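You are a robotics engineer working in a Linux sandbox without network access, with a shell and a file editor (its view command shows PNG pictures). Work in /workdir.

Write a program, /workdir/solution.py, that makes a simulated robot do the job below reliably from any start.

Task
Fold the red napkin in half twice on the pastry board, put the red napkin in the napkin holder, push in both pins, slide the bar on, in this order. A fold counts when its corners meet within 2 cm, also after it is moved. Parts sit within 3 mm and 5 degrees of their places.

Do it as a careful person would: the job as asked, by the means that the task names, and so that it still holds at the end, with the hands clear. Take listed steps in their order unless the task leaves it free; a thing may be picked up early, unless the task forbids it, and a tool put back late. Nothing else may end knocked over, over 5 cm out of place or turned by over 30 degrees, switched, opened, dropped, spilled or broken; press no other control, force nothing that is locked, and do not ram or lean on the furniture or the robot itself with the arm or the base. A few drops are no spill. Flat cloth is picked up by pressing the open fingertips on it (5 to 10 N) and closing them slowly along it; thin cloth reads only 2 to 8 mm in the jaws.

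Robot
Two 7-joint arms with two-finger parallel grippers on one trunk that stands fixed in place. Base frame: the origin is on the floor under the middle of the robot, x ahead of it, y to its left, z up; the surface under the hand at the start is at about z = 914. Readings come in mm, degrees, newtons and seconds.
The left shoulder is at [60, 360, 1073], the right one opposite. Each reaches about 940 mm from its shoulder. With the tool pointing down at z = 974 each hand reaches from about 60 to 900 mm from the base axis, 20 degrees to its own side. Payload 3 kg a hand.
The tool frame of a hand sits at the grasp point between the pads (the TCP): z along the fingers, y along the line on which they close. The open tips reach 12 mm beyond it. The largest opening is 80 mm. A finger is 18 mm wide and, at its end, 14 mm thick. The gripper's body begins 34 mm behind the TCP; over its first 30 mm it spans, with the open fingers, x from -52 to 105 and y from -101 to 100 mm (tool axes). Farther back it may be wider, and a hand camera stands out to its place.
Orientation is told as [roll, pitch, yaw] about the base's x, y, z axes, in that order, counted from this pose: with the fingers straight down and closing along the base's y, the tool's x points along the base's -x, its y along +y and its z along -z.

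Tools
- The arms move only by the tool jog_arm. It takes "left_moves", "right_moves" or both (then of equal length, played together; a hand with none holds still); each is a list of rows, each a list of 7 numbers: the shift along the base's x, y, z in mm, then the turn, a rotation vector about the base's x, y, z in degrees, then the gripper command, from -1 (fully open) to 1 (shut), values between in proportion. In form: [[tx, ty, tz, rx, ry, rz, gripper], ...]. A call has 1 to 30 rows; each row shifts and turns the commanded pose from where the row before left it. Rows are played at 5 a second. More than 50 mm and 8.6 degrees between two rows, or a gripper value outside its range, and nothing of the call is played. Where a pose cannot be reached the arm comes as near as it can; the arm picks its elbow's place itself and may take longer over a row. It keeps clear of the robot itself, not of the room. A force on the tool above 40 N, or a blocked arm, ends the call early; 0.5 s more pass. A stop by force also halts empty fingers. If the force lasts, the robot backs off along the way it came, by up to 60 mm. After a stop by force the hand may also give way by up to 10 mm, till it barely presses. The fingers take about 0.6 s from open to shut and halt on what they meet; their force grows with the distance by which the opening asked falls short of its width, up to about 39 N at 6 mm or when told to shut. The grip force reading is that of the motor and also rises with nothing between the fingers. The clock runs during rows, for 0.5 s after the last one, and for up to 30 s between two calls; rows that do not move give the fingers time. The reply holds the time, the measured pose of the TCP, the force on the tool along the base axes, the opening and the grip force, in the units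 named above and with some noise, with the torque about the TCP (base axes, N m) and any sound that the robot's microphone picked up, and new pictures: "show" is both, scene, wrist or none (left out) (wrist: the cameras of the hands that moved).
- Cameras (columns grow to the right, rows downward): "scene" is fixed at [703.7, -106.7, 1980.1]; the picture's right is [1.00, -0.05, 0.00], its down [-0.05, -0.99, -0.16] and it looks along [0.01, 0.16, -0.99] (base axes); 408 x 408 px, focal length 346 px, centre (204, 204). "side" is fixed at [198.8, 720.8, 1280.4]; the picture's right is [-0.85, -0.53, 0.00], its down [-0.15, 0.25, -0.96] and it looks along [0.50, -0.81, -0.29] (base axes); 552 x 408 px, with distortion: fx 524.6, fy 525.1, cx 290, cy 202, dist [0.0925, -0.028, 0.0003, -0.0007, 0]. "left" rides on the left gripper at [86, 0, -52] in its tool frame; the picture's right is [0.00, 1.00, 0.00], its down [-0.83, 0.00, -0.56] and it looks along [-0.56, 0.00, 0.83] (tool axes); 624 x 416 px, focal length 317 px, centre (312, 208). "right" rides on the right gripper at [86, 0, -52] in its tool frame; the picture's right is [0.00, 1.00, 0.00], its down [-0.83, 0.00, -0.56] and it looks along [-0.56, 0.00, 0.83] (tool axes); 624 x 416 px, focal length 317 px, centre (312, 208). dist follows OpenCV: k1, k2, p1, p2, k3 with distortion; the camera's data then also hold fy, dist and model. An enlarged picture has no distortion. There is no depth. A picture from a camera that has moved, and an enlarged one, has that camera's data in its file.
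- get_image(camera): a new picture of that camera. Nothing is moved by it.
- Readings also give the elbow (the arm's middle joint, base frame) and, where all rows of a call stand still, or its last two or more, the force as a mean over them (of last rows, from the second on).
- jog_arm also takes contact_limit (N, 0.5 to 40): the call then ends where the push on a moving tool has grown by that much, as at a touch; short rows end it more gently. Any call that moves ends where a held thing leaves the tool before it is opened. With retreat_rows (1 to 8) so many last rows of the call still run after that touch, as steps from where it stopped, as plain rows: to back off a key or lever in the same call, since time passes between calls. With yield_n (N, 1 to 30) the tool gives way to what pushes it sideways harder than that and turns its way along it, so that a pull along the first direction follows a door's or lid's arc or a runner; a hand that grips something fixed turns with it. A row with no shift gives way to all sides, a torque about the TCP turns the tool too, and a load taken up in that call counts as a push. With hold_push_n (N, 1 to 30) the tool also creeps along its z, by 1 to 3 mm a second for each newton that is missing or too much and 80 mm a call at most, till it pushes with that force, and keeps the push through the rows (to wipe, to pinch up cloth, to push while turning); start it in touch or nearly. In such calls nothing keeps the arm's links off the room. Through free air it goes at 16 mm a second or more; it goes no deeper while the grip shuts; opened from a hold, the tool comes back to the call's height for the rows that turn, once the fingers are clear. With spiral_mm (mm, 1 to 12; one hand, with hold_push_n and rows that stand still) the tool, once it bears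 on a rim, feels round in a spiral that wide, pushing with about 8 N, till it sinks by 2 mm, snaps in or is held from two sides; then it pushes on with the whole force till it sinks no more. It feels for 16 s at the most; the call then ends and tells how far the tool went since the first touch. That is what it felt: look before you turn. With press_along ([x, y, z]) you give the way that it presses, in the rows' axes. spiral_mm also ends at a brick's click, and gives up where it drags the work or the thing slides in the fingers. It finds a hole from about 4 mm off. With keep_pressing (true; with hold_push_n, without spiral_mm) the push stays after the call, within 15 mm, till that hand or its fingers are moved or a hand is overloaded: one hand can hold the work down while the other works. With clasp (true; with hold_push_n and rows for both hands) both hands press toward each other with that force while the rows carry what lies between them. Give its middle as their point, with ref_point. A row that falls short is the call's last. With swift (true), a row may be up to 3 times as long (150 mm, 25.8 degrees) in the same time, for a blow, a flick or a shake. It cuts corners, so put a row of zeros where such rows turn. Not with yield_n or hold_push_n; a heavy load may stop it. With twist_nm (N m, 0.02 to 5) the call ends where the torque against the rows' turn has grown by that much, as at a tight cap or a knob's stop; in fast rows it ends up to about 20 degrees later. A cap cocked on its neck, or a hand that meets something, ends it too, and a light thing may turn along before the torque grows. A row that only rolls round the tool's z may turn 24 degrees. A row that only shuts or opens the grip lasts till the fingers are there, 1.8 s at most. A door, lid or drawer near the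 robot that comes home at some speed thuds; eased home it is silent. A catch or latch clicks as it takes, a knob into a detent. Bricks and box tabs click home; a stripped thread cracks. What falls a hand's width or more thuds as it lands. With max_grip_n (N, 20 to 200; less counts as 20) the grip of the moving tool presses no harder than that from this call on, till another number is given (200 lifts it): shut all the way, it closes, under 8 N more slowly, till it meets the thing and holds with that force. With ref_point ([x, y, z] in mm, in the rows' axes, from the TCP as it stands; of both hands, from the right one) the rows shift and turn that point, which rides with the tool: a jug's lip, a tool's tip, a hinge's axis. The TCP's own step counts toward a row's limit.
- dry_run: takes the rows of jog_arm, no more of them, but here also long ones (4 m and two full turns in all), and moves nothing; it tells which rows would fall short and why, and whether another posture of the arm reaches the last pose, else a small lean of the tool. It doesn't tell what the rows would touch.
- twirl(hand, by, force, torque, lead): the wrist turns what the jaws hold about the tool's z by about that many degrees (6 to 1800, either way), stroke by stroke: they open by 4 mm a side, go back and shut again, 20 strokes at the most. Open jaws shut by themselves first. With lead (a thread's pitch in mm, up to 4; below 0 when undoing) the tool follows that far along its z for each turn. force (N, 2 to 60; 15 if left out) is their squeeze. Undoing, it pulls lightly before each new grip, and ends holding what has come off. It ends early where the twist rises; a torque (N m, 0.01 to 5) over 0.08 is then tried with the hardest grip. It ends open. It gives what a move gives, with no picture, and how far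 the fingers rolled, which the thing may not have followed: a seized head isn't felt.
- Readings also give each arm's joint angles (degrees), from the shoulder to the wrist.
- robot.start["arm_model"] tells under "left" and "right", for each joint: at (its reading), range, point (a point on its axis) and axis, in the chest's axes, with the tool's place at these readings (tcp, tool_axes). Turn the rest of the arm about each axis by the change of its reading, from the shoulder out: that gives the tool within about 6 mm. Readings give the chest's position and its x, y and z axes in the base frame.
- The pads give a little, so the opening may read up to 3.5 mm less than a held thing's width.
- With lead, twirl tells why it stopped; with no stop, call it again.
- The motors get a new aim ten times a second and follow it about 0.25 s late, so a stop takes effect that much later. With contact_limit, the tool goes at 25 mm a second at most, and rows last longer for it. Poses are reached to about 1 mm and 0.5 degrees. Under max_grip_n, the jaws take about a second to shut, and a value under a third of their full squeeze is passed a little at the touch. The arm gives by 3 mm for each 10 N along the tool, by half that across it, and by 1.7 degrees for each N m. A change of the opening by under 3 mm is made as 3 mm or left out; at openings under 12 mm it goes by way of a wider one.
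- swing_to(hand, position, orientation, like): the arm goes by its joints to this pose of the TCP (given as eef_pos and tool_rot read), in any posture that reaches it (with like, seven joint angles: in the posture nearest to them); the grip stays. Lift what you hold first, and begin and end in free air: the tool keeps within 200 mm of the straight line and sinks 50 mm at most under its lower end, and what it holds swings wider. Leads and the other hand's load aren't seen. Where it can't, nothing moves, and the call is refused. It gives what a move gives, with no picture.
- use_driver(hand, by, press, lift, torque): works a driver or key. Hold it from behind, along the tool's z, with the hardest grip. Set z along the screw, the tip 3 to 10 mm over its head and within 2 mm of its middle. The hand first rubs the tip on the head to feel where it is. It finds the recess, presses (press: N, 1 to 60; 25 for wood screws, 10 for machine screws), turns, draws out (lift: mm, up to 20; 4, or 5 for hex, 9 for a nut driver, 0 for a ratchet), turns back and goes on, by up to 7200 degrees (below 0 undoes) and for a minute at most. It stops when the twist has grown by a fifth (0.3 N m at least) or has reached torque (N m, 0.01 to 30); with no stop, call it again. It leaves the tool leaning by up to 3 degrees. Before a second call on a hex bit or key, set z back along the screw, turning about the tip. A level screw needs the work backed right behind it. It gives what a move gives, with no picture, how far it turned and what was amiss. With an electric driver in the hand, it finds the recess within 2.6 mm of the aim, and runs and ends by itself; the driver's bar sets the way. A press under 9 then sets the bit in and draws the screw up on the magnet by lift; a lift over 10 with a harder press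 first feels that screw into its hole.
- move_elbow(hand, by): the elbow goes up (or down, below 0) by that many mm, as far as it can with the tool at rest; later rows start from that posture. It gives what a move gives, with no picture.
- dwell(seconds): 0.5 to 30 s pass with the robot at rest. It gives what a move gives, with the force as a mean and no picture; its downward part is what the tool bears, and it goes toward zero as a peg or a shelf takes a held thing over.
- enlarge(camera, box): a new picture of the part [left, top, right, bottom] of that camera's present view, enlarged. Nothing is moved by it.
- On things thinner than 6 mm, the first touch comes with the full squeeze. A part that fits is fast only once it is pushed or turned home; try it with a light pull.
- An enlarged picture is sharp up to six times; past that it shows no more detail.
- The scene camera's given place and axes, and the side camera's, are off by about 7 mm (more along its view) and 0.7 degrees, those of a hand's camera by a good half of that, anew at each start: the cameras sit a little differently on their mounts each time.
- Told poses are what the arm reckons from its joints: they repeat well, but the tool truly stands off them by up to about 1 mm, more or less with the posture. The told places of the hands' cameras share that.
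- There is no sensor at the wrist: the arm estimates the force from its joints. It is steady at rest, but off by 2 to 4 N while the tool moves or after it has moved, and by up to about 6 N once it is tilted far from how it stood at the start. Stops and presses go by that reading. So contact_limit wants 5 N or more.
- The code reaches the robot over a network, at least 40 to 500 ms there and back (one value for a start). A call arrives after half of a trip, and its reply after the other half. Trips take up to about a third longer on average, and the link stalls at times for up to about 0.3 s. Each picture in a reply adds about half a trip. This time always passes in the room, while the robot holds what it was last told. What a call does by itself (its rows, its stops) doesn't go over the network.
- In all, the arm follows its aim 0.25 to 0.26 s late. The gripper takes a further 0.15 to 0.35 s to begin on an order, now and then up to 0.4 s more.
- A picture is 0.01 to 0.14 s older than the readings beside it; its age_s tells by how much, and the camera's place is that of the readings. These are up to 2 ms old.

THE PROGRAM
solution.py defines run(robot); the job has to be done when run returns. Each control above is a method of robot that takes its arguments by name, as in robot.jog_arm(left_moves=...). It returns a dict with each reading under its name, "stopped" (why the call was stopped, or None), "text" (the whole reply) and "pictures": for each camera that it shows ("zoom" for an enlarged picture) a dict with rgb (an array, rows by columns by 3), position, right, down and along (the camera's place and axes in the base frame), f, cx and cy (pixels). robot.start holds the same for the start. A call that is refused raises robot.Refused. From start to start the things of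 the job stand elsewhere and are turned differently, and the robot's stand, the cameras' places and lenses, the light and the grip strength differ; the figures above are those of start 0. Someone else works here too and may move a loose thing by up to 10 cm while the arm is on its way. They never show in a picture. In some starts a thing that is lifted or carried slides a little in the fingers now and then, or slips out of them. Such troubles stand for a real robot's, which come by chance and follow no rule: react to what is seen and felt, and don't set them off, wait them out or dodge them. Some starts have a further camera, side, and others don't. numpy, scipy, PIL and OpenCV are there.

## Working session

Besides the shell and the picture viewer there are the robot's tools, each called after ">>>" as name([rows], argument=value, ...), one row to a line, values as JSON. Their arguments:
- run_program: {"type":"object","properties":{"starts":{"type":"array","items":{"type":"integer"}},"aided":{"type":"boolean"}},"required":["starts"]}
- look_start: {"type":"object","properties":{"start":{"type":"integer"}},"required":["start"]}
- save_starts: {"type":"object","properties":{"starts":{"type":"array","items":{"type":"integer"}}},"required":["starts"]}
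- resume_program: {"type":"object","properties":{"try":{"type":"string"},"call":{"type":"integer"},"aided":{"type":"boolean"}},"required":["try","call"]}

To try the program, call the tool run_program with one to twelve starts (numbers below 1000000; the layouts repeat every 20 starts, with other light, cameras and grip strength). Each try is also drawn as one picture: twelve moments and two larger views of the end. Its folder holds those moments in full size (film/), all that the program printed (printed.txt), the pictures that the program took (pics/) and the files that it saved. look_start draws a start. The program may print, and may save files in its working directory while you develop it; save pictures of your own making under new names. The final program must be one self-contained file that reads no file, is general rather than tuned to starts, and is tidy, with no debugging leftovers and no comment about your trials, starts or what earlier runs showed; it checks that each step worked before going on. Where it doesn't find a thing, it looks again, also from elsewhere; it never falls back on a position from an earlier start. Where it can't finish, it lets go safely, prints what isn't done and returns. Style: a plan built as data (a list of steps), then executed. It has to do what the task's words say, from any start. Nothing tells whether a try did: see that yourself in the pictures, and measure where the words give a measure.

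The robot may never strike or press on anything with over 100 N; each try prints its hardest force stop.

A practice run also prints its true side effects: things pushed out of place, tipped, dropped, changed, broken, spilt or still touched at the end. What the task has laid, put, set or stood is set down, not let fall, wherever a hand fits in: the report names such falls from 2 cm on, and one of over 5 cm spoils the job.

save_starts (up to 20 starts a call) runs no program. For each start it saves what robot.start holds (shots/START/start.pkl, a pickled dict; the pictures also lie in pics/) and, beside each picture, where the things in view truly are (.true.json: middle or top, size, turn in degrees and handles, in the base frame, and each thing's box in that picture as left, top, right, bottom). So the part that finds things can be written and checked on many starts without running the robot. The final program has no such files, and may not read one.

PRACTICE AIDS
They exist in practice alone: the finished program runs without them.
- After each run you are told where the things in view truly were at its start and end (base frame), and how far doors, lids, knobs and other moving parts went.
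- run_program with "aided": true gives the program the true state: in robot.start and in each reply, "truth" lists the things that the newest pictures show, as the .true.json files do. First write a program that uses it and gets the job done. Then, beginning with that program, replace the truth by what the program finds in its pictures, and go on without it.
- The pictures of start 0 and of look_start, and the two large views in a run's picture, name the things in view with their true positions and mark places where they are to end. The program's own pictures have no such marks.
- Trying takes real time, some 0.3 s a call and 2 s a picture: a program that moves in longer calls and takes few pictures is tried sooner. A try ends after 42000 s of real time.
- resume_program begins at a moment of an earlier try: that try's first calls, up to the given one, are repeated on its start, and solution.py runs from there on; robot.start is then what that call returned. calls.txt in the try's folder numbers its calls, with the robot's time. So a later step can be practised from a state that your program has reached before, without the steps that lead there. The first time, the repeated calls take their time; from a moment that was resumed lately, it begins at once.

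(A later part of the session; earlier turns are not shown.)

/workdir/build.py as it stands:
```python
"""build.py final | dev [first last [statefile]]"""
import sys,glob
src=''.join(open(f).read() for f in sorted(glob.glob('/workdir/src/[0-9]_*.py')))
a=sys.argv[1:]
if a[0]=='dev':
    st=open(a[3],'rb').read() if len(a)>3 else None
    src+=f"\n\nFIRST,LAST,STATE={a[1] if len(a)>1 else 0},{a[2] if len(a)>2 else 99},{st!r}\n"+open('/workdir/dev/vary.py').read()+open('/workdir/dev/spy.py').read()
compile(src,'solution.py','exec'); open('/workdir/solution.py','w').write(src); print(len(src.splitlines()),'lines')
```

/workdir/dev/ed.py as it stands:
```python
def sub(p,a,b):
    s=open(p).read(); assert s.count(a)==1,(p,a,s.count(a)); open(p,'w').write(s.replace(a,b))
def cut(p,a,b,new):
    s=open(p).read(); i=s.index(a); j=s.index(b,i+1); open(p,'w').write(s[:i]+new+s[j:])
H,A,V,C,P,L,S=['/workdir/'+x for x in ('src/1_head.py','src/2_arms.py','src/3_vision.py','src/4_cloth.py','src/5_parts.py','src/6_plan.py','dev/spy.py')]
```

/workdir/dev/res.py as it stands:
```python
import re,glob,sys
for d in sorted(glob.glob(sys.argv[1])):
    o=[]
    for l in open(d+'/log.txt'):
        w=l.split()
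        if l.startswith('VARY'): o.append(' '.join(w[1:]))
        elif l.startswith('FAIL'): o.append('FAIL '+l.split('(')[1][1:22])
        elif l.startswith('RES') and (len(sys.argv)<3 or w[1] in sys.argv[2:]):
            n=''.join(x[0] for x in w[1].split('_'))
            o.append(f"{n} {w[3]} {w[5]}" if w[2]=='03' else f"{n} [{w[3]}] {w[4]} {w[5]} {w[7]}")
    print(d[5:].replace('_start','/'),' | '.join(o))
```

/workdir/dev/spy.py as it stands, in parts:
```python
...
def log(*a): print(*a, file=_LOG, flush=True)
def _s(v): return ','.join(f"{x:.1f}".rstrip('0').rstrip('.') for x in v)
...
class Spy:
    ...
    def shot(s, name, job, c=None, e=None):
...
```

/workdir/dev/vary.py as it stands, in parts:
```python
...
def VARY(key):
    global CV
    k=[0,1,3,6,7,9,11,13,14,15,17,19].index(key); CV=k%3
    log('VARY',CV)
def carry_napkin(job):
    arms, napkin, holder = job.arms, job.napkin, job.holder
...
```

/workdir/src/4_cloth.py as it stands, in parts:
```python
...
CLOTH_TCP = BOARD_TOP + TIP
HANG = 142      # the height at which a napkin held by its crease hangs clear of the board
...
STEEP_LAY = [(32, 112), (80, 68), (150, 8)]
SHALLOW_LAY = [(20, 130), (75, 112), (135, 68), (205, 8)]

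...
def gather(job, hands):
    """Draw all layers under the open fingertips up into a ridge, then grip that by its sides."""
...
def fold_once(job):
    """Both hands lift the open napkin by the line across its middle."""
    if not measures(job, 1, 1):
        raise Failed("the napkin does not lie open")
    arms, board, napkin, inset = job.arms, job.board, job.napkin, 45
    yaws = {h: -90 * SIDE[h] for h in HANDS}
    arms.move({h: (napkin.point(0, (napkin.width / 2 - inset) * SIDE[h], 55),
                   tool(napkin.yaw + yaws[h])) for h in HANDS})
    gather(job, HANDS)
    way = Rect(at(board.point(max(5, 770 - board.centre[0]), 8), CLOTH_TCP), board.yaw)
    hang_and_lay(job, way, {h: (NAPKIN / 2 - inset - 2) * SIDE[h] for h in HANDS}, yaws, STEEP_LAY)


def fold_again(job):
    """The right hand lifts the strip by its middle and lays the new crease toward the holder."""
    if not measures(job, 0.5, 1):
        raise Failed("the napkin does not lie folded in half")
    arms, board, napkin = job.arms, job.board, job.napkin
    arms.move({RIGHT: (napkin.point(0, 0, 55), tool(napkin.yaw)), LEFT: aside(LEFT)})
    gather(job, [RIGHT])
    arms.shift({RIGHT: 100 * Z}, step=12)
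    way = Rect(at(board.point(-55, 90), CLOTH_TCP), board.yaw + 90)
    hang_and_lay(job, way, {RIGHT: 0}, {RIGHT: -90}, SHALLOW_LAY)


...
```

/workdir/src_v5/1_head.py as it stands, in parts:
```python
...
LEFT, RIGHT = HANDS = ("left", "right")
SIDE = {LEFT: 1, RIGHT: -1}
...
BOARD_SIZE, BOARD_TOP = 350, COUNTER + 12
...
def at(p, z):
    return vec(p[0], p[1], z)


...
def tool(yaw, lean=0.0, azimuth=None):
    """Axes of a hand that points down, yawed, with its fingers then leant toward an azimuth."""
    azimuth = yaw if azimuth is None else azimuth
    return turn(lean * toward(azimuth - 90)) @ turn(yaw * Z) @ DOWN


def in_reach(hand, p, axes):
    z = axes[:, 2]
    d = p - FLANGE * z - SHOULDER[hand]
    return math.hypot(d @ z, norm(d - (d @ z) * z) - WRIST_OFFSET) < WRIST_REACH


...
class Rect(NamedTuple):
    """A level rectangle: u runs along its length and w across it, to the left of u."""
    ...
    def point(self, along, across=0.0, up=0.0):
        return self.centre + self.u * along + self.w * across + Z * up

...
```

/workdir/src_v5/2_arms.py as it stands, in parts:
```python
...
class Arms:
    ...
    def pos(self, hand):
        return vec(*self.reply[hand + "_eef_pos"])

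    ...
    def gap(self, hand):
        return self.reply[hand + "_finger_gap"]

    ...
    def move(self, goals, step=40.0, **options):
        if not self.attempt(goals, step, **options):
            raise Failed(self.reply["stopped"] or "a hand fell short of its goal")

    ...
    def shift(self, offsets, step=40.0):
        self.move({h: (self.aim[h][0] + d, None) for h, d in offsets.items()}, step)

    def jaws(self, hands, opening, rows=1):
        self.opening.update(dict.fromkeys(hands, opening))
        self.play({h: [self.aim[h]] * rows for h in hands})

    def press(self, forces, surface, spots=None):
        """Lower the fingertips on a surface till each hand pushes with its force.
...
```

View /workdir/v/g1.png

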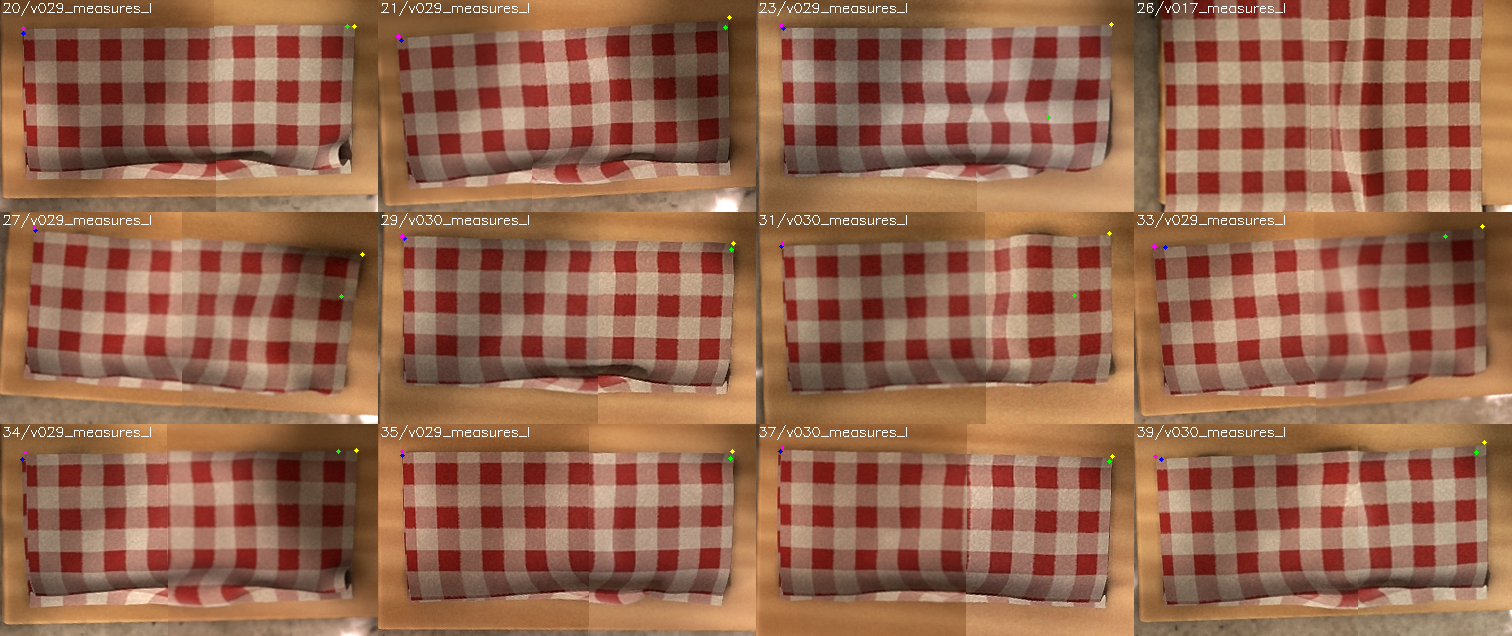

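View /workdir/v/g.png

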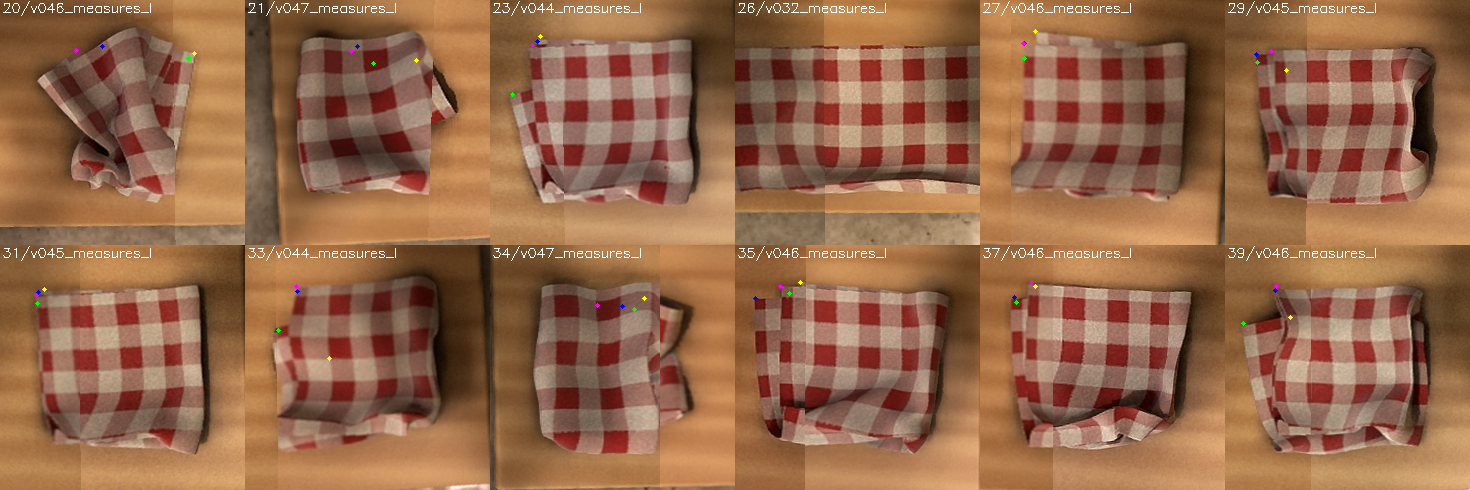

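```bash
cd /workdir && python3 - <<'E'
exec(open('dev/ed.py').read())
sub(C,'''    arms.move({h: (napkin.point(0, (napkin.width / 2 - inset) * SIDE[h], 55),
                   tool(napkin.yaw + yaws[h])) for h in HANDS})
    gather(job, HANDS)
''','''    arms.opening.update(dict.fromkeys(HANDS, 40))
    arms.move({h: (napkin.point(0, (napkin.width / 2 - inset) * SIDE[h], 55),
                   tool(napkin.yaw + yaws[h])) for h in HANDS})
    arms.press(dict.fromkeys(HANDS, 7), BOARD_TOP + 1)
    arms.jaws(HANDS, 0, rows=2)
    arms.shift(dict.fromkeys(HANDS, 20 * Z), step=10)
''')
sub(C,'''    arms.shift({RIGHT: 100 * Z}, step=12)
    way = Rect(at(board.point(-55, 90), CLOTH_TCP), board.yaw + 90)
''','''    way = Rect(at(board.point(-80, 60), CLOTH_TCP), board.yaw + 90)
    arms.move({RIGHT: (arms.aim[RIGHT][0] + 100 * Z, tool(board.yaw, 12, way.yaw))}, step=12)
    while not in_reach(RIGHT, way.point(0, 0, HANG), arms.aim[RIGHT][1]):
        way = way._replace(centre=way.point(-5, 1))
''')
sub(C,'[(20, 130), (75, 112), (135, 68), (205, 8)]','[(12, 130), (62, 112), (118, 68), (185, 8)]')
sub('dev/vary.py',"""    global CV
""","""    global CV,SHALLOW_LAY
""")
sub('dev/vary.py',"""    log('VARY',CV)
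""","""    if k%2: SHALLOW_LAY=STEEP_LAY
    log('VARY',CV,'steep' if k%2 else 'shallow')
_held=check_held
def check_held(job,hands):
    if job.robot.tag=='fold_again':
        p=job.arms.pos(RIGHT); job.robot.shot(f'p{job.robot.n:03d}',job,at(p,(p[2]+930)/2),100)
        O=np.array(job.robot.nap['own_corners']); log('HELD',job.arms.gap(RIGHT),'03',_s(O[0]-O[3]),'12',_s(O[1]-O[2]),'32',_s(O[3]-O[2]))
    _held(job,hands)
""")
E
python3 build.py dev 0 4; rm -rf runs/00* runs/01[0-4]* runs/01[6-9]*/v*.pkl
```

```text
1356 lines
```

>>> run_program(starts=[20,21,23,26,27,29,31,33,34,35,37,39], aided=true)

```text
start 20: the program ran to its end; ended at 100 s after 63 calls; force stops 0; side effects: none; picture: runs/033_start20/film.png
truly, at the start (base frame, mm): red napkin middle [755.0, 17.0, 927.0], its own corners [[606.0, 157.0, 915.0], [612.0, -124.0, 915.0], [905.0, -128.0, 927.0], [900.0, 166.0, 927.0]], 97% lying open; pastry board top [809.0, 14.0, 926.0], turned -89.0 degrees; napkin holder top [690.0, -300.0, 922.0], turned 0.0 degrees; weight bar middle [666.0, 314.0, 923.0], turned -3.0 degrees; brass pin middle [647.0, 370.0, 946.0], turned -92.0 degrees; brass pin middle [697.0, 368.0, 946.0], turned -92.0 degrees; napkin holder middle [690.0, -300.0, 927.0], turned 0.0 degrees; bottle stopper middle [661.0, 253.0, 924.0], turned -174.0 degrees; pin block middle [672.0, 369.0, 924.0], turned -2.0 degrees; pastry board middle [809.0, 14.0, 920.0], turned -89.0 degrees; cutlery drawer middle [736.0, -255.0, 786.0], slid to 0.0 (shut 0.0, open 380.0)
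truly, at the end (base frame, mm): red napkin middle [694.0, -286.0, 926.0], its own corners [[757.0, -206.0, 925.0], [755.0, -207.0, 924.0], [765.0, -213.0, 923.0], [763.0, -222.0, 925.0]], 26% lying open; pastry board top [809.0, 15.0, 926.0], turned -89.0 degrees; napkin holder top [690.0, -300.0, 922.0], turned 0.0 degrees; weight bar middle [666.0, 314.0, 923.0], turned -3.0 degrees; brass pin middle [647.0, 370.0, 946.0], turned -92.0 degrees; brass pin middle [697.0, 368.0, 946.0], turned -92.0 degrees; napkin holder middle [690.0, -300.0, 927.0], turned 0.0 degrees; pin block middle [672.0, 369.0, 924.0], turned -2.0 degrees; bottle stopper middle [661.0, 253.0, 924.0], turned -174.0 degrees; cutlery drawer middle [736.0, -255.0, 786.0], slid to 0.0 (shut 0.0, open 380.0); towel drawer middle [737.0, 172.0, 787.0], slid to 0.0 (shut 0.0, open 380.0); pastry board middle [809.0, 15.0, 920.0], turned -89.0 degrees; wrap drawer middle [740.0, 527.0, 789.0], slid to 0.0 (shut 0.0, open 380.0); tea towel middle [960.0, 501.0, 917.0], its own corners [[793.0, 615.0, 915.0], [795.0, 611.0, 917.0], [802.0, 612.0, 918.0], [807.0, 612.0, 920.0]], 27% lying open
truly, parts that move: cutlery drawer slides from 0 (shut) to 380 (open) mm: 0 at the start, 0 to 0 on the way, 0 at the end; towel drawer slides from 0 (shut) to 380 (open) mm: 0 at the start, 0 to 0 on the way, 0 at the end; wrap drawer slides from 0 (shut) to 380 (open) mm: 0 at the start, 0 to 0 on the way, 0 at the end
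Done.

start 21: the program ran to its end; ended at 102 s after 63 calls; force stops 0; side effects: none; picture: runs/033_start21/film.png
truly, at the start (base frame, mm): red napkin middle [717.0, -50.0, 925.0], its own corners [[574.0, 98.0, 915.0], [568.0, -184.0, 915.0], [860.0, -201.0, 927.0], [869.0, 93.0, 927.0]], 97% lying open; pastry board top [807.0, -32.0, 926.0], turned -87.0 degrees; napkin holder top [690.0, -350.0, 922.0], turned 0.0 degrees; weight bar middle [697.0, 270.0, 923.0], turned 7.0 degrees; brass pin middle [674.0, 371.0, 946.0], turned -110.0 degrees; brass pin middle [721.0, 354.0, 946.0], turned -110.0 degrees; bottle stopper middle [661.0, 203.0, 924.0], turned -174.0 degrees; pin block middle [697.0, 363.0, 924.0], turned -20.0 degrees; napkin holder middle [690.0, -350.0, 927.0], turned 0.0 degrees; pastry board middle [807.0, -32.0, 920.0], turned -87.0 degrees; towel drawer middle [737.0, 122.0, 787.0], slid to 0.0 (shut 0.0, open 380.0); cutlery drawer middle [736.0, -305.0, 786.0], slid to 0.0 (shut 0.0, open 380.0)
truly, at the end (base frame, mm): red napkin middle [693.0, -346.0, 926.0], its own corners [[764.0, -277.0, 925.0], [758.0, -275.0, 924.0], [763.0, -280.0, 924.0], [766.0, -276.0, 926.0]], 24% lying open; pastry board top [807.0, -32.0, 926.0], turned -87.0 degrees; napkin holder top [690.0, -350.0, 922.0], turned 0.0 degrees; weight bar middle [697.0, 270.0, 923.0], turned 7.0 degrees; brass pin middle [674.0, 371.0, 946.0], turned -110.0 degrees; brass pin middle [721.0, 354.0, 946.0], turned -110.0 degrees; napkin holder middle [690.0, -350.0, 927.0], turned 0.0 degrees; pin block middle [697.0, 363.0, 924.0], turned -20.0 degrees; bottle stopper middle [661.0, 203.0, 924.0], turned -174.0 degrees; pastry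 board middle [807.0, -32.0, 920.0], turned -87.0 degrees; tea towel middle [960.0, 451.0, 917.0], its own corners [[793.0, 565.0, 915.0], [795.0, 561.0, 917.0], [802.0, 562.0, 918.0], [807.0, 562.0, 920.0]], 27% lying open
truly, parts that move: towel drawer slides from 0 (shut) to 380 (open) mm: 0 at the start, 0 to 0 on the way, 0 at the end; cutlery drawer slides from 0 (shut) to 380 (open) mm: 0 at the start, 0 to 0 on the way, 0 at the end; wrap drawer slides from 0 (shut) to 380 (open) mm: 0 at the start, 0 to 0 on the way, 0 at the end
Done.

start 23: the program ran to its end; ended at 95 s after 66 calls; force stops 0; side effects: none; picture: runs/033_start23/film.png
truly, at the start (base frame, mm): red napkin middle [757.0, 26.0, 928.0], its own corners [[609.0, 171.0, 927.0], [607.0, -110.0, 927.0], [903.0, -122.0, 927.0], [907.0, 171.0, 927.0]], 98% lying open; pastry board top [743.0, 17.0, 926.0], turned -89.0 degrees; napkin holder top [690.0, -300.0, 922.0], turned 0.0 degrees; weight bar middle [683.0, 329.0, 923.0], turned -3.0 degrees; brass pin middle [636.0, 402.0, 946.0], turned -103.0 degrees; brass pin middle [685.0, 391.0, 946.0], turned -103.0 degrees; pin block middle [661.0, 397.0, 924.0], turned -13.0 degrees; bottle stopper middle [661.0, 254.0, 924.0], turned -174.0 degrees; napkin holder middle [690.0, -300.0, 927.0], turned 0.0 degrees; pastry board middle [743.0, 17.0, 920.0], turned -89.0 degrees
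truly, at the end (base frame, mm): red napkin middle [697.0, -289.0, 925.0], its own corners [[767.0, -214.0, 925.0], [765.0, -215.0, 924.0], [774.0, -223.0, 923.0], [771.0, -231.0, 925.0]], 25% lying open; pastry board top [744.0, 20.0, 926.0], turned -89.0 degrees; napkin holder top [690.0, -300.0, 922.0], turned 0.0 degrees; weight bar middle [683.0, 329.0, 923.0], turned -3.0 degrees; brass pin middle [636.0, 402.0, 946.0], turned -103.0 degrees; brass pin middle [685.0, 391.0, 946.0], turned -103.0 degrees; napkin holder middle [690.0, -300.0, 927.0], turned 0.0 degrees; pin block middle [661.0, 397.0, 924.0], turned -13.0 degrees; bottle stopper middle [661.0, 254.0, 924.0], turned -174.0 degrees; cutlery drawer middle [736.0, -255.0, 786.0], slid to 0.0 (shut 0.0, open 380.0); pastry board middle [744.0, 20.0, 920.0], turned -89.0 degrees; towel drawer middle [737.0, 172.0, 787.0], slid to 0.0 (shut 0.0, open 380.0); wrap drawer middle [740.0, 527.0, 789.0], slid to 0.0 (shut 0.0, open 380.0); tea towel middle [960.0, 502.0, 917.0], its own corners [[793.0, 616.0, 915.0], [795.0, 611.0, 917.0], [802.0, 612.0, 918.0], [806.0, 612.0, 920.0]], 27% lying open
truly, parts that move: cutlery drawer slides from 0 (shut) to 380 (open) mm: 0 at the start, 0 to 0 on the way, 0 at the end; towel drawer slides from 0 (shut) to 380 (open) mm: 0 at the start, 0 to 0 on the way, 0 at the end; wrap drawer slides from 0 (shut) to 380 (open) mm: 0 at the start, 0 to 0 on the way, 0 at the end
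Done.

start 26: the program ran to its end; ended at 91 s after 67 calls; force stops 0; side effects: none; picture: runs/033_start26/film.png
truly, at the start (base frame, mm): red napkin middle [724.0, -9.0, 926.0], its own corners [[575.0, 132.0, 915.0], [579.0, -149.0, 915.0], [873.0, -154.0, 927.0], [870.0, 140.0, 927.0]], 97% lying open; pastry board top [807.0, -38.0, 926.0], turned -90.0 degrees; napkin holder top [690.0, -350.0, 922.0], turned 0.0 degrees; weight bar middle [669.0, 257.0, 923.0], turned 4.0 degrees; brass pin middle [705.0, 327.0, 946.0], turned -57.0 degrees; brass pin middle [747.0, 354.0, 946.0], turned -57.0 degrees; bottle stopper middle [661.0, 203.0, 924.0], turned -174.0 degrees; napkin holder middle [690.0, -350.0, 927.0], turned 0.0 degrees; pin block middle [726.0, 341.0, 924.0], turned 33.0 degrees; pastry board middle [807.0, -38.0, 920.0], turned -90.0 degrees; cutlery drawer middle [736.0, -305.0, 786.0], slid to 0.0 (shut 0.0, open 380.0)
truly, at the end (base frame, mm): red napkin middle [695.0, -345.0, 926.0], its own corners [[766.0, -276.0, 926.0], [761.0, -274.0, 924.0], [767.0, -278.0, 924.0], [767.0, -276.0, 927.0]], 25% lying open; pastry board top [807.0, -38.0, 926.0], turned -90.0 degrees; napkin holder top [690.0, -350.0, 922.0], turned 0.0 degrees; weight bar middle [669.0, 257.0, 923.0], turned 4.0 degrees; brass pin middle [705.0, 327.0, 946.0], turned -57.0 degrees; brass pin middle [747.0, 354.0, 946.0], turned -57.0 degrees; napkin holder middle [690.0, -350.0, 927.0], turned 0.0 degrees; pin block middle [726.0, 341.0, 924.0], turned 33.0 degrees; bottle stopper middle [661.0, 203.0, 924.0], turned -174.0 degrees; cutlery drawer middle [736.0, -305.0, 786.0], slid to 0.0 (shut 0.0, open 380.0); wrap drawer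 middle [740.0, 477.0, 789.0], slid to 0.0 (shut 0.0, open 380.0); pastry board middle [807.0, -38.0, 920.0], turned -90.0 degrees; towel drawer middle [737.0, 122.0, 787.0], slid to 0.0 (shut 0.0, open 380.0); tea towel middle [960.0, 451.0, 917.0], its own corners [[793.0, 565.0, 915.0], [795.0, 561.0, 917.0], [802.0, 562.0, 918.0], [807.0, 562.0, 920.0]], 27% lying open
truly, parts that move: cutlery drawer slides from 0 (shut) to 380 (open) mm: 0 at the start, 0 to 0 on the way, 0 at the end; towel drawer slides from 0 (shut) to 380 (open) mm: 0 at the start, 0 to 0 on the way, 0 at the end; wrap drawer slides from 0 (shut) to 380 (open) mm: 0 at the start, 0 to 0 on the way, 0 at the end
Done.

start 27: the program ran to its end; ended at 100 s after 65 calls; force stops 0; side effects: none; picture: runs/033_start27/film.png
truly, at the start (base frame, mm): red napkin middle [752.0, -31.0, 927.0], its own corners [[602.0, 110.0, 920.0], [606.0, -171.0, 927.0], [902.0, -176.0, 927.0], [898.0, 118.0, 927.0]], 98% lying open; pastry board top [784.0, -22.0, 926.0], turned -93.0 degrees; napkin holder top [690.0, -350.0, 922.0], turned 0.0 degrees; weight bar middle [572.0, 313.0, 923.0], turned 88.0 degrees; brass pin middle [673.0, 274.0, 946.0], turned -74.0 degrees; brass pin middle [721.0, 288.0, 946.0], turned -74.0 degrees; bottle stopper middle [661.0, 203.0, 924.0], turned -174.0 degrees; pin block middle [697.0, 281.0, 924.0], turned 16.0 degrees; napkin holder middle [690.0, -350.0, 927.0], turned 0.0 degrees
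truly, at the end (base frame, mm): red napkin middle [693.0, -339.0, 927.0], its own corners [[760.0, -265.0, 925.0], [758.0, -266.0, 924.0], [709.0, -265.0, 922.0], [771.0, -282.0, 924.0]], 25% lying open; pastry board top [785.0, -22.0, 926.0], turned -93.0 degrees; napkin holder top [690.0, -350.0, 922.0], turned 0.0 degrees; weight bar middle [572.0, 313.0, 923.0], turned 88.0 degrees; brass pin middle [673.0, 274.0, 946.0], turned -74.0 degrees; brass pin middle [721.0, 288.0, 946.0], turned -74.0 degrees; napkin holder middle [690.0, -350.0, 927.0], turned 0.0 degrees; pin block middle [697.0, 281.0, 924.0], turned 16.0 degrees; bottle stopper middle [661.0, 203.0, 924.0], turned -174.0 degrees; cutlery drawer middle [736.0, -305.0, 786.0], slid to 0.0 (shut 0.0, open 380.0); wrap drawer middle [740.0, 477.0, 789.0], slid to 0.0 (shut 0.0, open 380.0); pastry board middle [785.0, -22.0, 920.0], turned -93.0 degrees; towel drawer middle [737.0, 122.0, 787.0], slid to 0.0 (shut 0.0, open 380.0); tea towel middle [960.0, 451.0, 917.0], its own corners [[793.0, 565.0, 915.0], [795.0, 561.0, 917.0], [802.0, 562.0, 918.0], [807.0, 562.0, 920.0]], 27% lying open
truly, parts that move: cutlery drawer slides from 0 (shut) to 380 (open) mm: 0 at the start, 0 to 0 on the way, 0 at the end; towel drawer slides from 0 (shut) to 380 (open) mm: 0 at the start, 0 to 0 on the way, 0 at the end; wrap drawer slides from 0 (shut) to 380 (open) mm: 0 at the start, 0 to 0 on the way, 0 at the end
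Done.

start 29: the program ran to its end; ended at 94 s after 64 calls; force stops 0; side effects: none; picture: runs/033_start29/film.png
truly, at the start (base frame, mm): red napkin middle [746.0, 9.0, 928.0], its own corners [[603.0, 159.0, 927.0], [591.0, -122.0, 927.0], [887.0, -144.0, 927.0], [901.0, 149.0, 926.0]], 98% lying open; pastry board top [714.0, 13.0, 926.0], turned -91.0 degrees; napkin holder top [690.0, -300.0, 922.0], turned 0.0 degrees; weight bar middle [822.0, 307.0, 923.0], turned 4.0 degrees; brass pin middle [677.0, 406.0, 946.0], turned -117.0 degrees; brass pin middle [722.0, 383.0, 946.0], turned -117.0 degrees; bottle stopper middle [661.0, 253.0, 924.0], turned -174.0 degrees; pin block middle [699.0, 394.0, 924.0], turned -27.0 degrees; napkin holder middle [690.0, -300.0, 927.0], turned 0.0 degrees; pastry board middle [714.0, 13.0, 920.0], turned -91.0 degrees
truly, at the end (base frame, mm): red napkin middle [693.0, -291.0, 925.0], its own corners [[758.0, -213.0, 925.0], [758.0, -215.0, 924.0], [766.0, -220.0, 923.0], [760.0, -228.0, 926.0]], 25% lying open; pastry board top [715.0, 14.0, 926.0], turned -91.0 degrees; napkin holder top [690.0, -300.0, 922.0], turned 0.0 degrees; weight bar middle [822.0, 307.0, 923.0], turned 4.0 degrees; brass pin middle [677.0, 406.0, 946.0], turned -117.0 degrees; brass pin middle [722.0, 383.0, 946.0], turned -117.0 degrees; napkin holder middle [690.0, -300.0, 927.0], turned 0.0 degrees; bottle stopper middle [661.0, 253.0, 924.0], turned -174.0 degrees; pin block middle [699.0, 394.0, 924.0], turned -27.0 degrees; cutlery drawer middle [736.0, -255.0, 786.0], slid to 0.0 (shut 0.0, open 380.0); pastry board middle [715.0, 14.0, 920.0], turned -91.0 degrees; towel drawer middle [737.0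, 172.0, 787.0], slid to 0.0 (shut 0.0, open 380.0); wrap drawer middle [740.0, 527.0, 789.0], slid to 0.0 (shut 0.0, open 380.0); tea towel middle [960.0, 501.0, 917.0], its own corners [[793.0, 615.0, 915.0], [795.0, 611.0, 917.0], [802.0, 612.0, 918.0], [807.0, 612.0, 920.0]], 27% lying open
truly, parts that move: cutlery drawer slides from 0 (shut) to 380 (open) mm: 0 at the start, 0 to 0 on the way, 0 at the end; towel drawer slides from 0 (shut) to 380 (open) mm: 0 at the start, 0 to 0 on the way, 0 at the end; wrap drawer slides from 0 (shut) to 380 (open) mm: 0 at the start, 0 to 0 on the way, 0 at the end
Done.

start 31: the program ran to its end; ended at 117 s after 65 calls; force stops 0; side effects: none; picture: runs/033_start31/film.png
truly, at the start (base frame, mm): red napkin middle [728.0, 9.0, 928.0], its own corners [[563.0, 133.0, 927.0], [596.0, -146.0, 927.0], [892.0, -120.0, 927.0], [858.0, 172.0, 927.0]], 98% lying open; pastry board top [736.0, 25.0, 926.0], turned -88.0 degrees; napkin holder top [690.0, -300.0, 922.0], turned 0.0 degrees; weight bar middle [727.0, 319.0, 923.0], turned 6.0 degrees; brass pin middle [599.0, 405.0, 946.0], turned -109.0 degrees; brass pin middle [647.0, 388.0, 946.0], turned -109.0 degrees; napkin holder middle [690.0, -300.0, 927.0], turned 0.0 degrees; pin block middle [623.0, 396.0, 924.0], turned -19.0 degrees; bottle stopper middle [661.0, 253.0, 924.0], turned -174.0 degrees; pastry board middle [736.0, 25.0, 920.0], turned -88.0 degrees; cutlery drawer middle [736.0, -255.0, 786.0], slid to 0.0 (shut 0.0, open 380.0)
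truly, at the end (base frame, mm): red napkin middle [688.0, -279.0, 925.0], its own corners [[752.0, -199.0, 925.0], [751.0, -201.0, 924.0], [760.0, -210.0, 923.0], [750.0, -209.0, 926.0]], 25% lying open; pastry board top [736.0, 26.0, 926.0], turned -88.0 degrees; napkin holder top [690.0, -300.0, 922.0], turned 0.0 degrees; weight bar middle [727.0, 319.0, 923.0], turned 6.0 degrees; brass pin middle [599.0, 405.0, 946.0], turned -109.0 degrees; brass pin middle [647.0, 388.0, 946.0], turned -109.0 degrees; napkin holder middle [690.0, -300.0, 927.0], turned 0.0 degrees; pin block middle [623.0, 396.0, 924.0], turned -19.0 degrees; bottle stopper middle [661.0, 253.0, 924.0], turned -174.0 degrees; cutlery drawer middle [736.0, -255.0, 786.0], slid to 0.0 (shut 0.0, open 380.0); towel drawer middle [737.0, 172.0, 787.0], slid to 0.0 (shut 0.0, open 380.0); pastry board middle [736.0, 26.0, 920.0], turned -88.0 degrees; wrap drawer middle [740.0, 527.0, 789.0], slid to 0.0 (shut 0.0, open 380.0); tea towel middle [960.0, 501.0, 917.0], its own corners [[793.0, 615.0, 915.0], [795.0, 611.0, 917.0], [802.0, 612.0, 918.0], [807.0, 612.0, 920.0]], 27% lying open
truly, parts that move: cutlery drawer slides from 0 (shut) to 380 (open) mm: 0 at the start, 0 to 0 on the way, 0 at the end; towel drawer slides from 0 (shut) to 380 (open) mm: 0 at the start, 0 to 0 on the way, 0 at the end; wrap drawer slides from 0 (shut) to 380 (open) mm: 0 at the start, 0 to 0 on the way, 0 at the end
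Done.

start 33: the program ran to its end; ended at 100 s after 64 calls; force stops 0; side effects: none; picture: runs/033_start33/film.png
truly, at the start (base frame, mm): red napkin middle [744.0, -12.0, 928.0], its own corners [[596.0, 133.0, 927.0], [593.0, -148.0, 927.0], [889.0, -161.0, 927.0], [894.0, 132.0, 927.0]], 99% lying open; pastry board top [763.0, -20.0, 926.0], turned -87.0 degrees; napkin holder top [690.0, -350.0, 922.0], turned 0.0 degrees; weight bar middle [701.0, 270.0, 923.0], turned 5.0 degrees; brass pin middle [646.0, 379.0, 946.0], turned -100.0 degrees; brass pin middle [696.0, 371.0, 946.0], turned -100.0 degrees; bottle stopper middle [661.0, 203.0, 924.0], turned -174.0 degrees; pin block middle [671.0, 375.0, 924.0], turned -10.0 degrees; napkin holder middle [690.0, -350.0, 927.0], turned 0.0 degrees; pastry board middle [763.0, -20.0, 920.0], turned -87.0 degrees
truly, at the end (base frame, mm): red napkin middle [696.0, -328.0, 925.0], its own corners [[766.0, -253.0, 925.0], [763.0, -254.0, 924.0], [769.0, -261.0, 923.0], [771.0, -266.0, 926.0]], 26% lying open; pastry board top [764.0, -23.0, 926.0], turned -86.0 degrees; napkin holder top [690.0, -350.0, 922.0], turned 0.0 degrees; weight bar middle [701.0, 270.0, 923.0], turned 5.0 degrees; brass pin middle [646.0, 379.0, 946.0], turned -100.0 degrees; brass pin middle [696.0, 371.0, 946.0], turned -100.0 degrees; napkin holder middle [690.0, -350.0, 927.0], turned 0.0 degrees; pin block middle [671.0, 375.0, 924.0], turned -10.0 degrees; bottle stopper middle [661.0, 203.0, 924.0], turned -174.0 degrees; pastry board middle [764.0, -23.0, 920.0], turned -86.0 degrees; tea towel middle [960.0, 451.0, 917.0], its own corners [[793.0, 565.0, 915.0], [795.0, 561.0, 917.0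], [802.0, 562.0, 918.0], [807.0, 562.0, 920.0]], 27% lying open
truly, parts that move: towel drawer slides from 0 (shut) to 380 (open) mm: 0 at the start, 0 to 0 on the way, 0 at the end; cutlery drawer slides from 0 (shut) to 380 (open) mm: 0 at the start, 0 to 0 on the way, 0 at the end; wrap drawer slides from 0 (shut) to 380 (open) mm: 0 at the start, 0 to 0 on the way, 0 at the end
Done.

start 34: the program ran to its end; ended at 103 s after 64 calls; force stops 0; side effects: none; picture: runs/033_start34/film.png
truly, at the start (base frame, mm): red napkin middle [747.0, -16.0, 926.0], its own corners [[592.0, 119.0, 915.0], [615.0, -165.0, 915.0], [903.0, -152.0, 927.0], [886.0, 140.0, 927.0]], 96% lying open; pastry board top [817.0, -31.0, 926.0], turned -89.0 degrees; napkin holder top [690.0, -350.0, 922.0], turned 0.0 degrees; weight bar middle [666.0, 273.0, 923.0], turned 1.0 degrees; brass pin middle [682.0, 367.0, 946.0], turned -108.0 degrees; brass pin middle [730.0, 351.0, 946.0], turned -108.0 degrees; bottle stopper middle [661.0, 203.0, 924.0], turned -174.0 degrees; pin block middle [706.0, 359.0, 924.0], turned -18.0 degrees; napkin holder middle [690.0, -350.0, 927.0], turned 0.0 degrees
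truly, at the end (base frame, mm): red napkin middle [694.0, -336.0, 925.0], its own corners [[767.0, -265.0, 927.0], [763.0, -264.0, 925.0], [770.0, -270.0, 923.0], [772.0, -280.0, 926.0]], 25% lying open; pastry board top [818.0, -29.0, 926.0], turned -89.0 degrees; napkin holder top [690.0, -350.0, 922.0], turned 0.0 degrees; weight bar middle [666.0, 273.0, 923.0], turned 1.0 degrees; brass pin middle [682.0, 367.0, 946.0], turned -108.0 degrees; brass pin middle [730.0, 351.0, 946.0], turned -108.0 degrees; napkin holder middle [690.0, -350.0, 927.0], turned 0.0 degrees; pin block middle [706.0, 359.0, 924.0], turned -18.0 degrees; bottle stopper middle [661.0, 203.0, 924.0], turned -174.0 degrees; pastry board middle [818.0, -29.0, 920.0], turned -89.0 degrees; tea towel middle [960.0, 451.0, 917.0], its own corners [[793.0, 565.0, 915.0], [795.0, 561.0, 917.0], [802.0, 562.0, 918.0], [807.0, 562.0, 920.0]], 27% lying open
truly, parts that move: cutlery drawer slides from 0 (shut) to 380 (open) mm: 0 at the start, 0 to 0 on the way, 0 at the end; towel drawer slides from 0 (shut) to 380 (open) mm: 0 at the start, 0 to 0 on the way, 0 at the end; wrap drawer slides from 0 (shut) to 380 (open) mm: 0 at the start, 0 to 0 on the way, 0 at the end
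Done.

start 35: the program ran to its end; ended at 92 s after 64 calls; force stops 0; side effects: none; picture: runs/033_start35/film.png
truly, at the start (base frame, mm): red napkin middle [731.0, 3.0, 928.0], its own corners [[590.0, 155.0, 927.0], [574.0, -126.0, 927.0], [869.0, -153.0, 927.0], [888.0, 140.0, 927.0]], 97% lying open; pastry board top [754.0, 20.0, 926.0], turned -90.0 degrees; napkin holder top [690.0, -300.0, 922.0], turned 0.0 degrees; weight bar middle [713.0, 332.0, 923.0], turned -2.0 degrees; brass pin middle [668.0, 390.0, 946.0], turned -91.0 degrees; brass pin middle [718.0, 389.0, 946.0], turned -91.0 degrees; napkin holder middle [690.0, -300.0, 927.0], turned 0.0 degrees; bottle stopper middle [661.0, 253.0, 924.0], turned -174.0 degrees; pastry board middle [754.0, 20.0, 920.0], turned -90.0 degrees; pin block middle [693.0, 390.0, 924.0], turned -1.0 degrees; cutlery drawer middle [736.0, -255.0, 786.0], slid to 0.0 (shut 0.0, open 380.0); towel drawer middle [737.0, 172.0, 787.0], slid to 0.0 (shut 0.0, open 380.0)
truly, at the end (base frame, mm): red napkin middle [698.0, -289.0, 929.0], its own corners [[768.0, -217.0, 925.0], [767.0, -218.0, 924.0], [776.0, -231.0, 923.0], [771.0, -227.0, 926.0]], 23% lying open; pastry board top [754.0, 20.0, 926.0], turned -90.0 degrees; napkin holder top [690.0, -300.0, 922.0], turned 0.0 degrees; weight bar middle [713.0, 332.0, 923.0], turned -2.0 degrees; brass pin middle [668.0, 390.0, 946.0], turned -91.0 degrees; brass pin middle [718.0, 389.0, 946.0], turned -91.0 degrees; napkin holder middle [690.0, -300.0, 927.0], turned 0.0 degrees; bottle stopper middle [661.0, 253.0, 924.0], turned -174.0 degrees; pin block middle [693.0, 390.0, 924.0], turned -1.0 degrees; cutlery drawer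 middle [736.0, -255.0, 786.0], slid to 0.0 (shut 0.0, open 380.0); pastry board middle [754.0, 20.0, 920.0], turned -90.0 degrees; towel drawer middle [737.0, 172.0, 787.0], slid to 0.0 (shut 0.0, open 380.0); wrap drawer middle [740.0, 527.0, 789.0], slid to 0.0 (shut 0.0, open 380.0); tea towel middle [960.0, 501.0, 917.0], its own corners [[793.0, 615.0, 915.0], [795.0, 611.0, 917.0], [802.0, 612.0, 918.0], [807.0, 612.0, 920.0]], 27% lying open
truly, parts that move: cutlery drawer slides from 0 (shut) to 380 (open) mm: 0 at the start, 0 to 0 on the way, 0 at the end; towel drawer slides from 0 (shut) to 380 (open) mm: 0 at the start, 0 to 0 on the way, 0 at the end; wrap drawer slides from 0 (shut) to 380 (open) mm: 0 at the start, 0 to 0 on the way, 0 at the end
Done.

start 37: the program ran to its end; ended at 102 s after 65 calls; force stops 0; side effects: none; picture: runs/033_start37/film.png
truly, at the start (base frame, mm): red napkin middle [758.0, 42.0, 927.0], its own corners [[606.0, 182.0, 927.0], [612.0, -99.0, 927.0], [908.0, -103.0, 927.0], [904.0, 191.0, 927.0]], 98% lying open; pastry board top [742.0, 14.0, 926.0], turned -91.0 degrees; napkin holder top [690.0, -300.0, 922.0], turned 0.0 degrees; weight bar middle [728.0, 302.0, 923.0], turned 1.0 degrees; brass pin middle [608.0, 382.0, 946.0], turned -66.0 degrees; brass pin middle [654.0, 402.0, 946.0], turned -66.0 degrees; bottle stopper middle [661.0, 253.0, 924.0], turned -174.0 degrees; napkin holder middle [690.0, -300.0, 927.0], turned 0.0 degrees; pin block middle [631.0, 392.0, 924.0], turned 24.0 degrees; pastry board middle [742.0, 14.0, 920.0], turned -91.0 degrees
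truly, at the end (base frame, mm): red napkin middle [691.0, -273.0, 925.0], its own corners [[755.0, -195.0, 932.0], [749.0, -194.0, 931.0], [760.0, -205.0, 925.0], [761.0, -208.0, 927.0]], 26% lying open; pastry board top [743.0, 14.0, 926.0], turned -92.0 degrees; napkin holder top [690.0, -300.0, 922.0], turned 0.0 degrees; weight bar middle [728.0, 302.0, 923.0], turned 1.0 degrees; brass pin middle [608.0, 382.0, 946.0], turned -66.0 degrees; brass pin middle [654.0, 402.0, 946.0], turned -66.0 degrees; napkin holder middle [690.0, -300.0, 927.0], turned 0.0 degrees; pin block middle [631.0, 392.0, 924.0], turned 24.0 degrees; bottle stopper middle [661.0, 253.0, 924.0], turned -174.0 degrees; cutlery drawer middle [736.0, -255.0, 786.0], slid to 0.0 (shut 0.0, open 380.0); pastry board middle [743.0, 14.0, 920.0], turned -92.0 degrees; towel drawer middle [737.0, 172.0, 787.0], slid to 0.0 (shut 0.0, open 380.0); wrap drawer middle [740.0, 527.0, 789.0], slid to 0.0 (shut 0.0, open 380.0); tea towel middle [960.0, 501.0, 917.0], its own corners [[793.0, 615.0, 915.0], [795.0, 611.0, 917.0], [802.0, 612.0, 918.0], [807.0, 612.0, 920.0]], 27% lying open
truly, parts that move: cutlery drawer slides from 0 (shut) to 380 (open) mm: 0 at the start, 0 to 0 on the way, 0 at the end; towel drawer slides from 0 (shut) to 380 (open) mm: 0 at the start, 0 to 0 on the way, 0 at the end; wrap drawer slides from 0 (shut) to 380 (open) mm: 0 at the start, 0 to 0 on the way, 0 at the end
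Done.

start 39: the program ran to its end; ended at 107 s after 67 calls; force stops 0; side effects: none; picture: runs/033_start39/film.png
truly, at the start (base frame, mm): red napkin middle [737.0, 0.0, 928.0], its own corners [[582.0, 137.0, 927.0], [593.0, -143.0, 927.0], [890.0, -142.0, 927.0], [880.0, 152.0, 927.0]], 98% lying open; pastry board top [768.0, 18.0, 926.0], turned -88.0 degrees; napkin holder top [690.0, -300.0, 922.0], turned 0.0 degrees; weight bar middle [676.0, 331.0, 923.0], turned -1.0 degrees; brass pin middle [695.0, 401.0, 946.0], turned -91.0 degrees; brass pin middle [745.0, 399.0, 946.0], turned -91.0 degrees; bottle stopper middle [661.0, 253.0, 924.0], turned -174.0 degrees; napkin holder middle [690.0, -300.0, 927.0], turned 0.0 degrees; pin block middle [720.0, 400.0, 924.0], turned -1.0 degrees; pastry board middle [768.0, 18.0, 920.0], turned -88.0 degrees; cutlery drawer middle [736.0, -255.0, 786.0], slid to 0.0 (shut 0.0, open 380.0)
truly, at the end (base frame, mm): red napkin middle [694.0, -290.0, 928.0], its own corners [[759.0, -212.0, 925.0], [762.0, -217.0, 923.0], [766.0, -226.0, 923.0], [763.0, -228.0, 925.0]], 24% lying open; pastry board top [768.0, 18.0, 926.0], turned -88.0 degrees; napkin holder top [690.0, -300.0, 922.0], turned 0.0 degrees; weight bar middle [676.0, 331.0, 923.0], turned -1.0 degrees; brass pin middle [695.0, 401.0, 946.0], turned -91.0 degrees; brass pin middle [745.0, 399.0, 946.0], turned -91.0 degrees; napkin holder middle [690.0, -300.0, 927.0], turned 0.0 degrees; bottle stopper middle [661.0, 253.0, 924.0], turned -174.0 degrees; pin block middle [720.0, 400.0, 924.0], turned -1.0 degrees; cutlery drawer middle [736.0, -255.0, 786.0], slid to 0.0 (shut 0.0, open 380.0); pastry board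 middle [768.0, 18.0, 920.0], turned -88.0 degrees; towel drawer middle [737.0, 172.0, 787.0], slid to 0.0 (shut 0.0, open 380.0); tea towel middle [960.0, 501.0, 917.0], its own corners [[793.0, 615.0, 915.0], [795.0, 611.0, 917.0], [802.0, 612.0, 918.0], [807.0, 612.0, 920.0]], 27% lying open
truly, parts that move: cutlery drawer slides from 0 (shut) to 380 (open) mm: 0 at the start, 0 to 0 on the way, 0 at the end; towel drawer slides from 0 (shut) to 380 (open) mm: 0 at the start, 0 to 0 on the way, 0 at the end; wrap drawer slides from 0 (shut) to 380 (open) mm: 0 at the start, 0 to 0 on the way, 0 at the end
Done.
```

```bash
cd /workdir; N=$(ls runs | tail -1 | cut -c1-3); python3 dev/res.py "runs/$N*"; for d in runs/$N*; do echo $d $(grep PROBE $d/log.txt | cut -d' ' -f2) $(grep HELD $d/log.txt | head -2); done
```

```text
033/20 0 shallow | fo -3,2,0 -3,3,0 | fa [13] -7,10,2 -10,9,0 -5,8,2 | cn [17] -8,7,2 -10,6,1 -2,-9,2
033/21 1 steep | fo -4,2,0 -3,2,0 | fa [44] 1,44,1 -3,44,0 4,44,2 | cn [8] 1,3,1 -5,5,0 3,4,2
033/23 2 shallow | fo -3,2,0 -3,3,0 | fa [15] -7,12,2 -10,11,0 -2,6,3 | cn [17] -7,9,2 -9,8,1 -3,-8,2
033/26 0 steep | fo -4,1,0 -2,2,0 | fa [19] -4,18,2 -8,16,0 0,17,3 | cn [7] -1,2,2 -6,4,0 0,2,3
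033/27 1 shallow | fo -4,4,0 -3,5,0 | fa [61] 23,57,0 21,55,0 31,52,0 | cn [64] 51,0,3 49,-1,2 62,-17,2
033/29 2 steep | fo -3,1,0 -3,2,0 | fa [15] -9,12,2 -10,11,1 -7,12,3 | cn [15] -8,7,2 -8,5,1 -6,-8,3
033/31 0 shallow | fo -4,2,0 -4,3,0 | fa [13] -3,13,2 -8,10,1 -5,11,3 | cn [14] -8,11,2 -9,9,1 -10,1,3
033/33 1 steep | fo -4,2,0 -3,3,0 | fa [20] -5,19,1 -9,18,0 -2,17,1 | cn [15] -3,8,2 -6,7,1 2,-5,3
033/34 2 shallow | fo -4,2,-1 -3,3,0 | fa [13] -4,9,2 -9,9,1 -2,7,3 | cn [18] -3,5,4 -7,6,2 2,-10,3
033/35 0 steep | fo -3,1,0 -3,3,0 | fa [39] -1,25,0 -5,23,0 -1,39,0 | cn [16] -8,14,2 -9,13,1 -5,4,3
033/37 1 shallow | fo -3,1,0 -4,2,0 | fa [19] -4,17,0 -9,17,-1 -2,16,1 | cn [19] -5,10,7 -11,11,6 1,-3,2
033/39 2 steep | fo -3,1,0 -4,3,0 | fa [16] -7,14,2 -6,10,0 -4,15,3 | cn [16] -7,14,2 -4,9,0 -3,-2,2
runs/033_start20 2.7 2.7 2.7 70.0 HELD 2.7 03 -3,2,0 12 -4,4,0 32 -2,91,0 HELD 2.7 03 -5,-4,-5 12 -5,15,-3 32 4,27,1
runs/033_start21 5.6 5.4 5.4 69.6 HELD 2.8 03 -3,2,0 12 -3,9,0 32 -7,87,0 HELD 2.8 03 -2,0,-3 12 -9,26,-8 32 7,42,-5
runs/033_start23 9.6 3.0 3.0 69.6 HELD 2.4 03 -3,5,0 12 -3,10,0 32 -4,71,0 HELD 2.4 03 -2,2,-8 12 -7,8,-4 32 -5,13,4
runs/033_start26 6.6 6.4 6.4 70.2 HELD 3.1 03 -4,2,0 12 -4,3,0 32 -4,85,0 HELD 3.1 03 -2,0,-3 12 -8,14,-2 32 2,24,0
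runs/033_start27 2.7 2.6 2.6 70.2 HELD 2.4 03 -2,-2,0 12 -4,5,0 32 3,86,0 HELD 2.4 03 -5,-3,-4 12 -7,15,-4 32 0,28,0
runs/033_start29 9.8 3.1 2.8 69.6 HELD 2.8 03 -3,2,0 12 -3,3,0 32 -1,87,0 HELD 2.8 03 -6,-4,-4 12 -6,8,-3 32 4,25,1
runs/033_start31 3.5 2.6 2.9 69.4 HELD 2.6 03 0,4,0 12 -3,-1,0 32 -3,74,0 HELD 2.6 03 2,-9,-5 12 -2,7,-4 32 3,26,1
runs/033_start33 9.9 7.3 7.9 70.0 HELD 2.6 03 -2,5,0 12 -4,3,0 32 -6,73,0 HELD 2.6 03 0,-1,-6 12 -7,7,-3 32 -3,14,3
runs/033_start34 10.4 2.9 2.9 69.7 HELD 3.1 03 -4,2,0 12 -3,3,0 32 -1,91,0 HELD 3.1 03 -7,-5,-5 12 -7,10,-3 32 4,29,1
runs/033_start35 7.5 4.9 5.2 69.7 HELD 2.6 03 -2,1,0 12 -4,8,0 32 -5,82,0 HELD 2.6 03 -4,-2,-5 12 -7,11,-4 32 1,22,0
runs/033_start37 10.8 10.4 10.6 70.3 HELD 2.9 03 -3,2,0 12 -3,12,0 32 2,91,0 HELD 2.9 03 -7,-12,-6 12 -2,20,-6 32 16,50,0
runs/033_start39 9.5 6.1 2.7 70.0 HELD 2.6 03 -2,3,0 12 -4,1,0 32 -5,77,0 HELD 2.6 03 -1,-11,-6 12 -3,9,-2 32 -1,26,3
```

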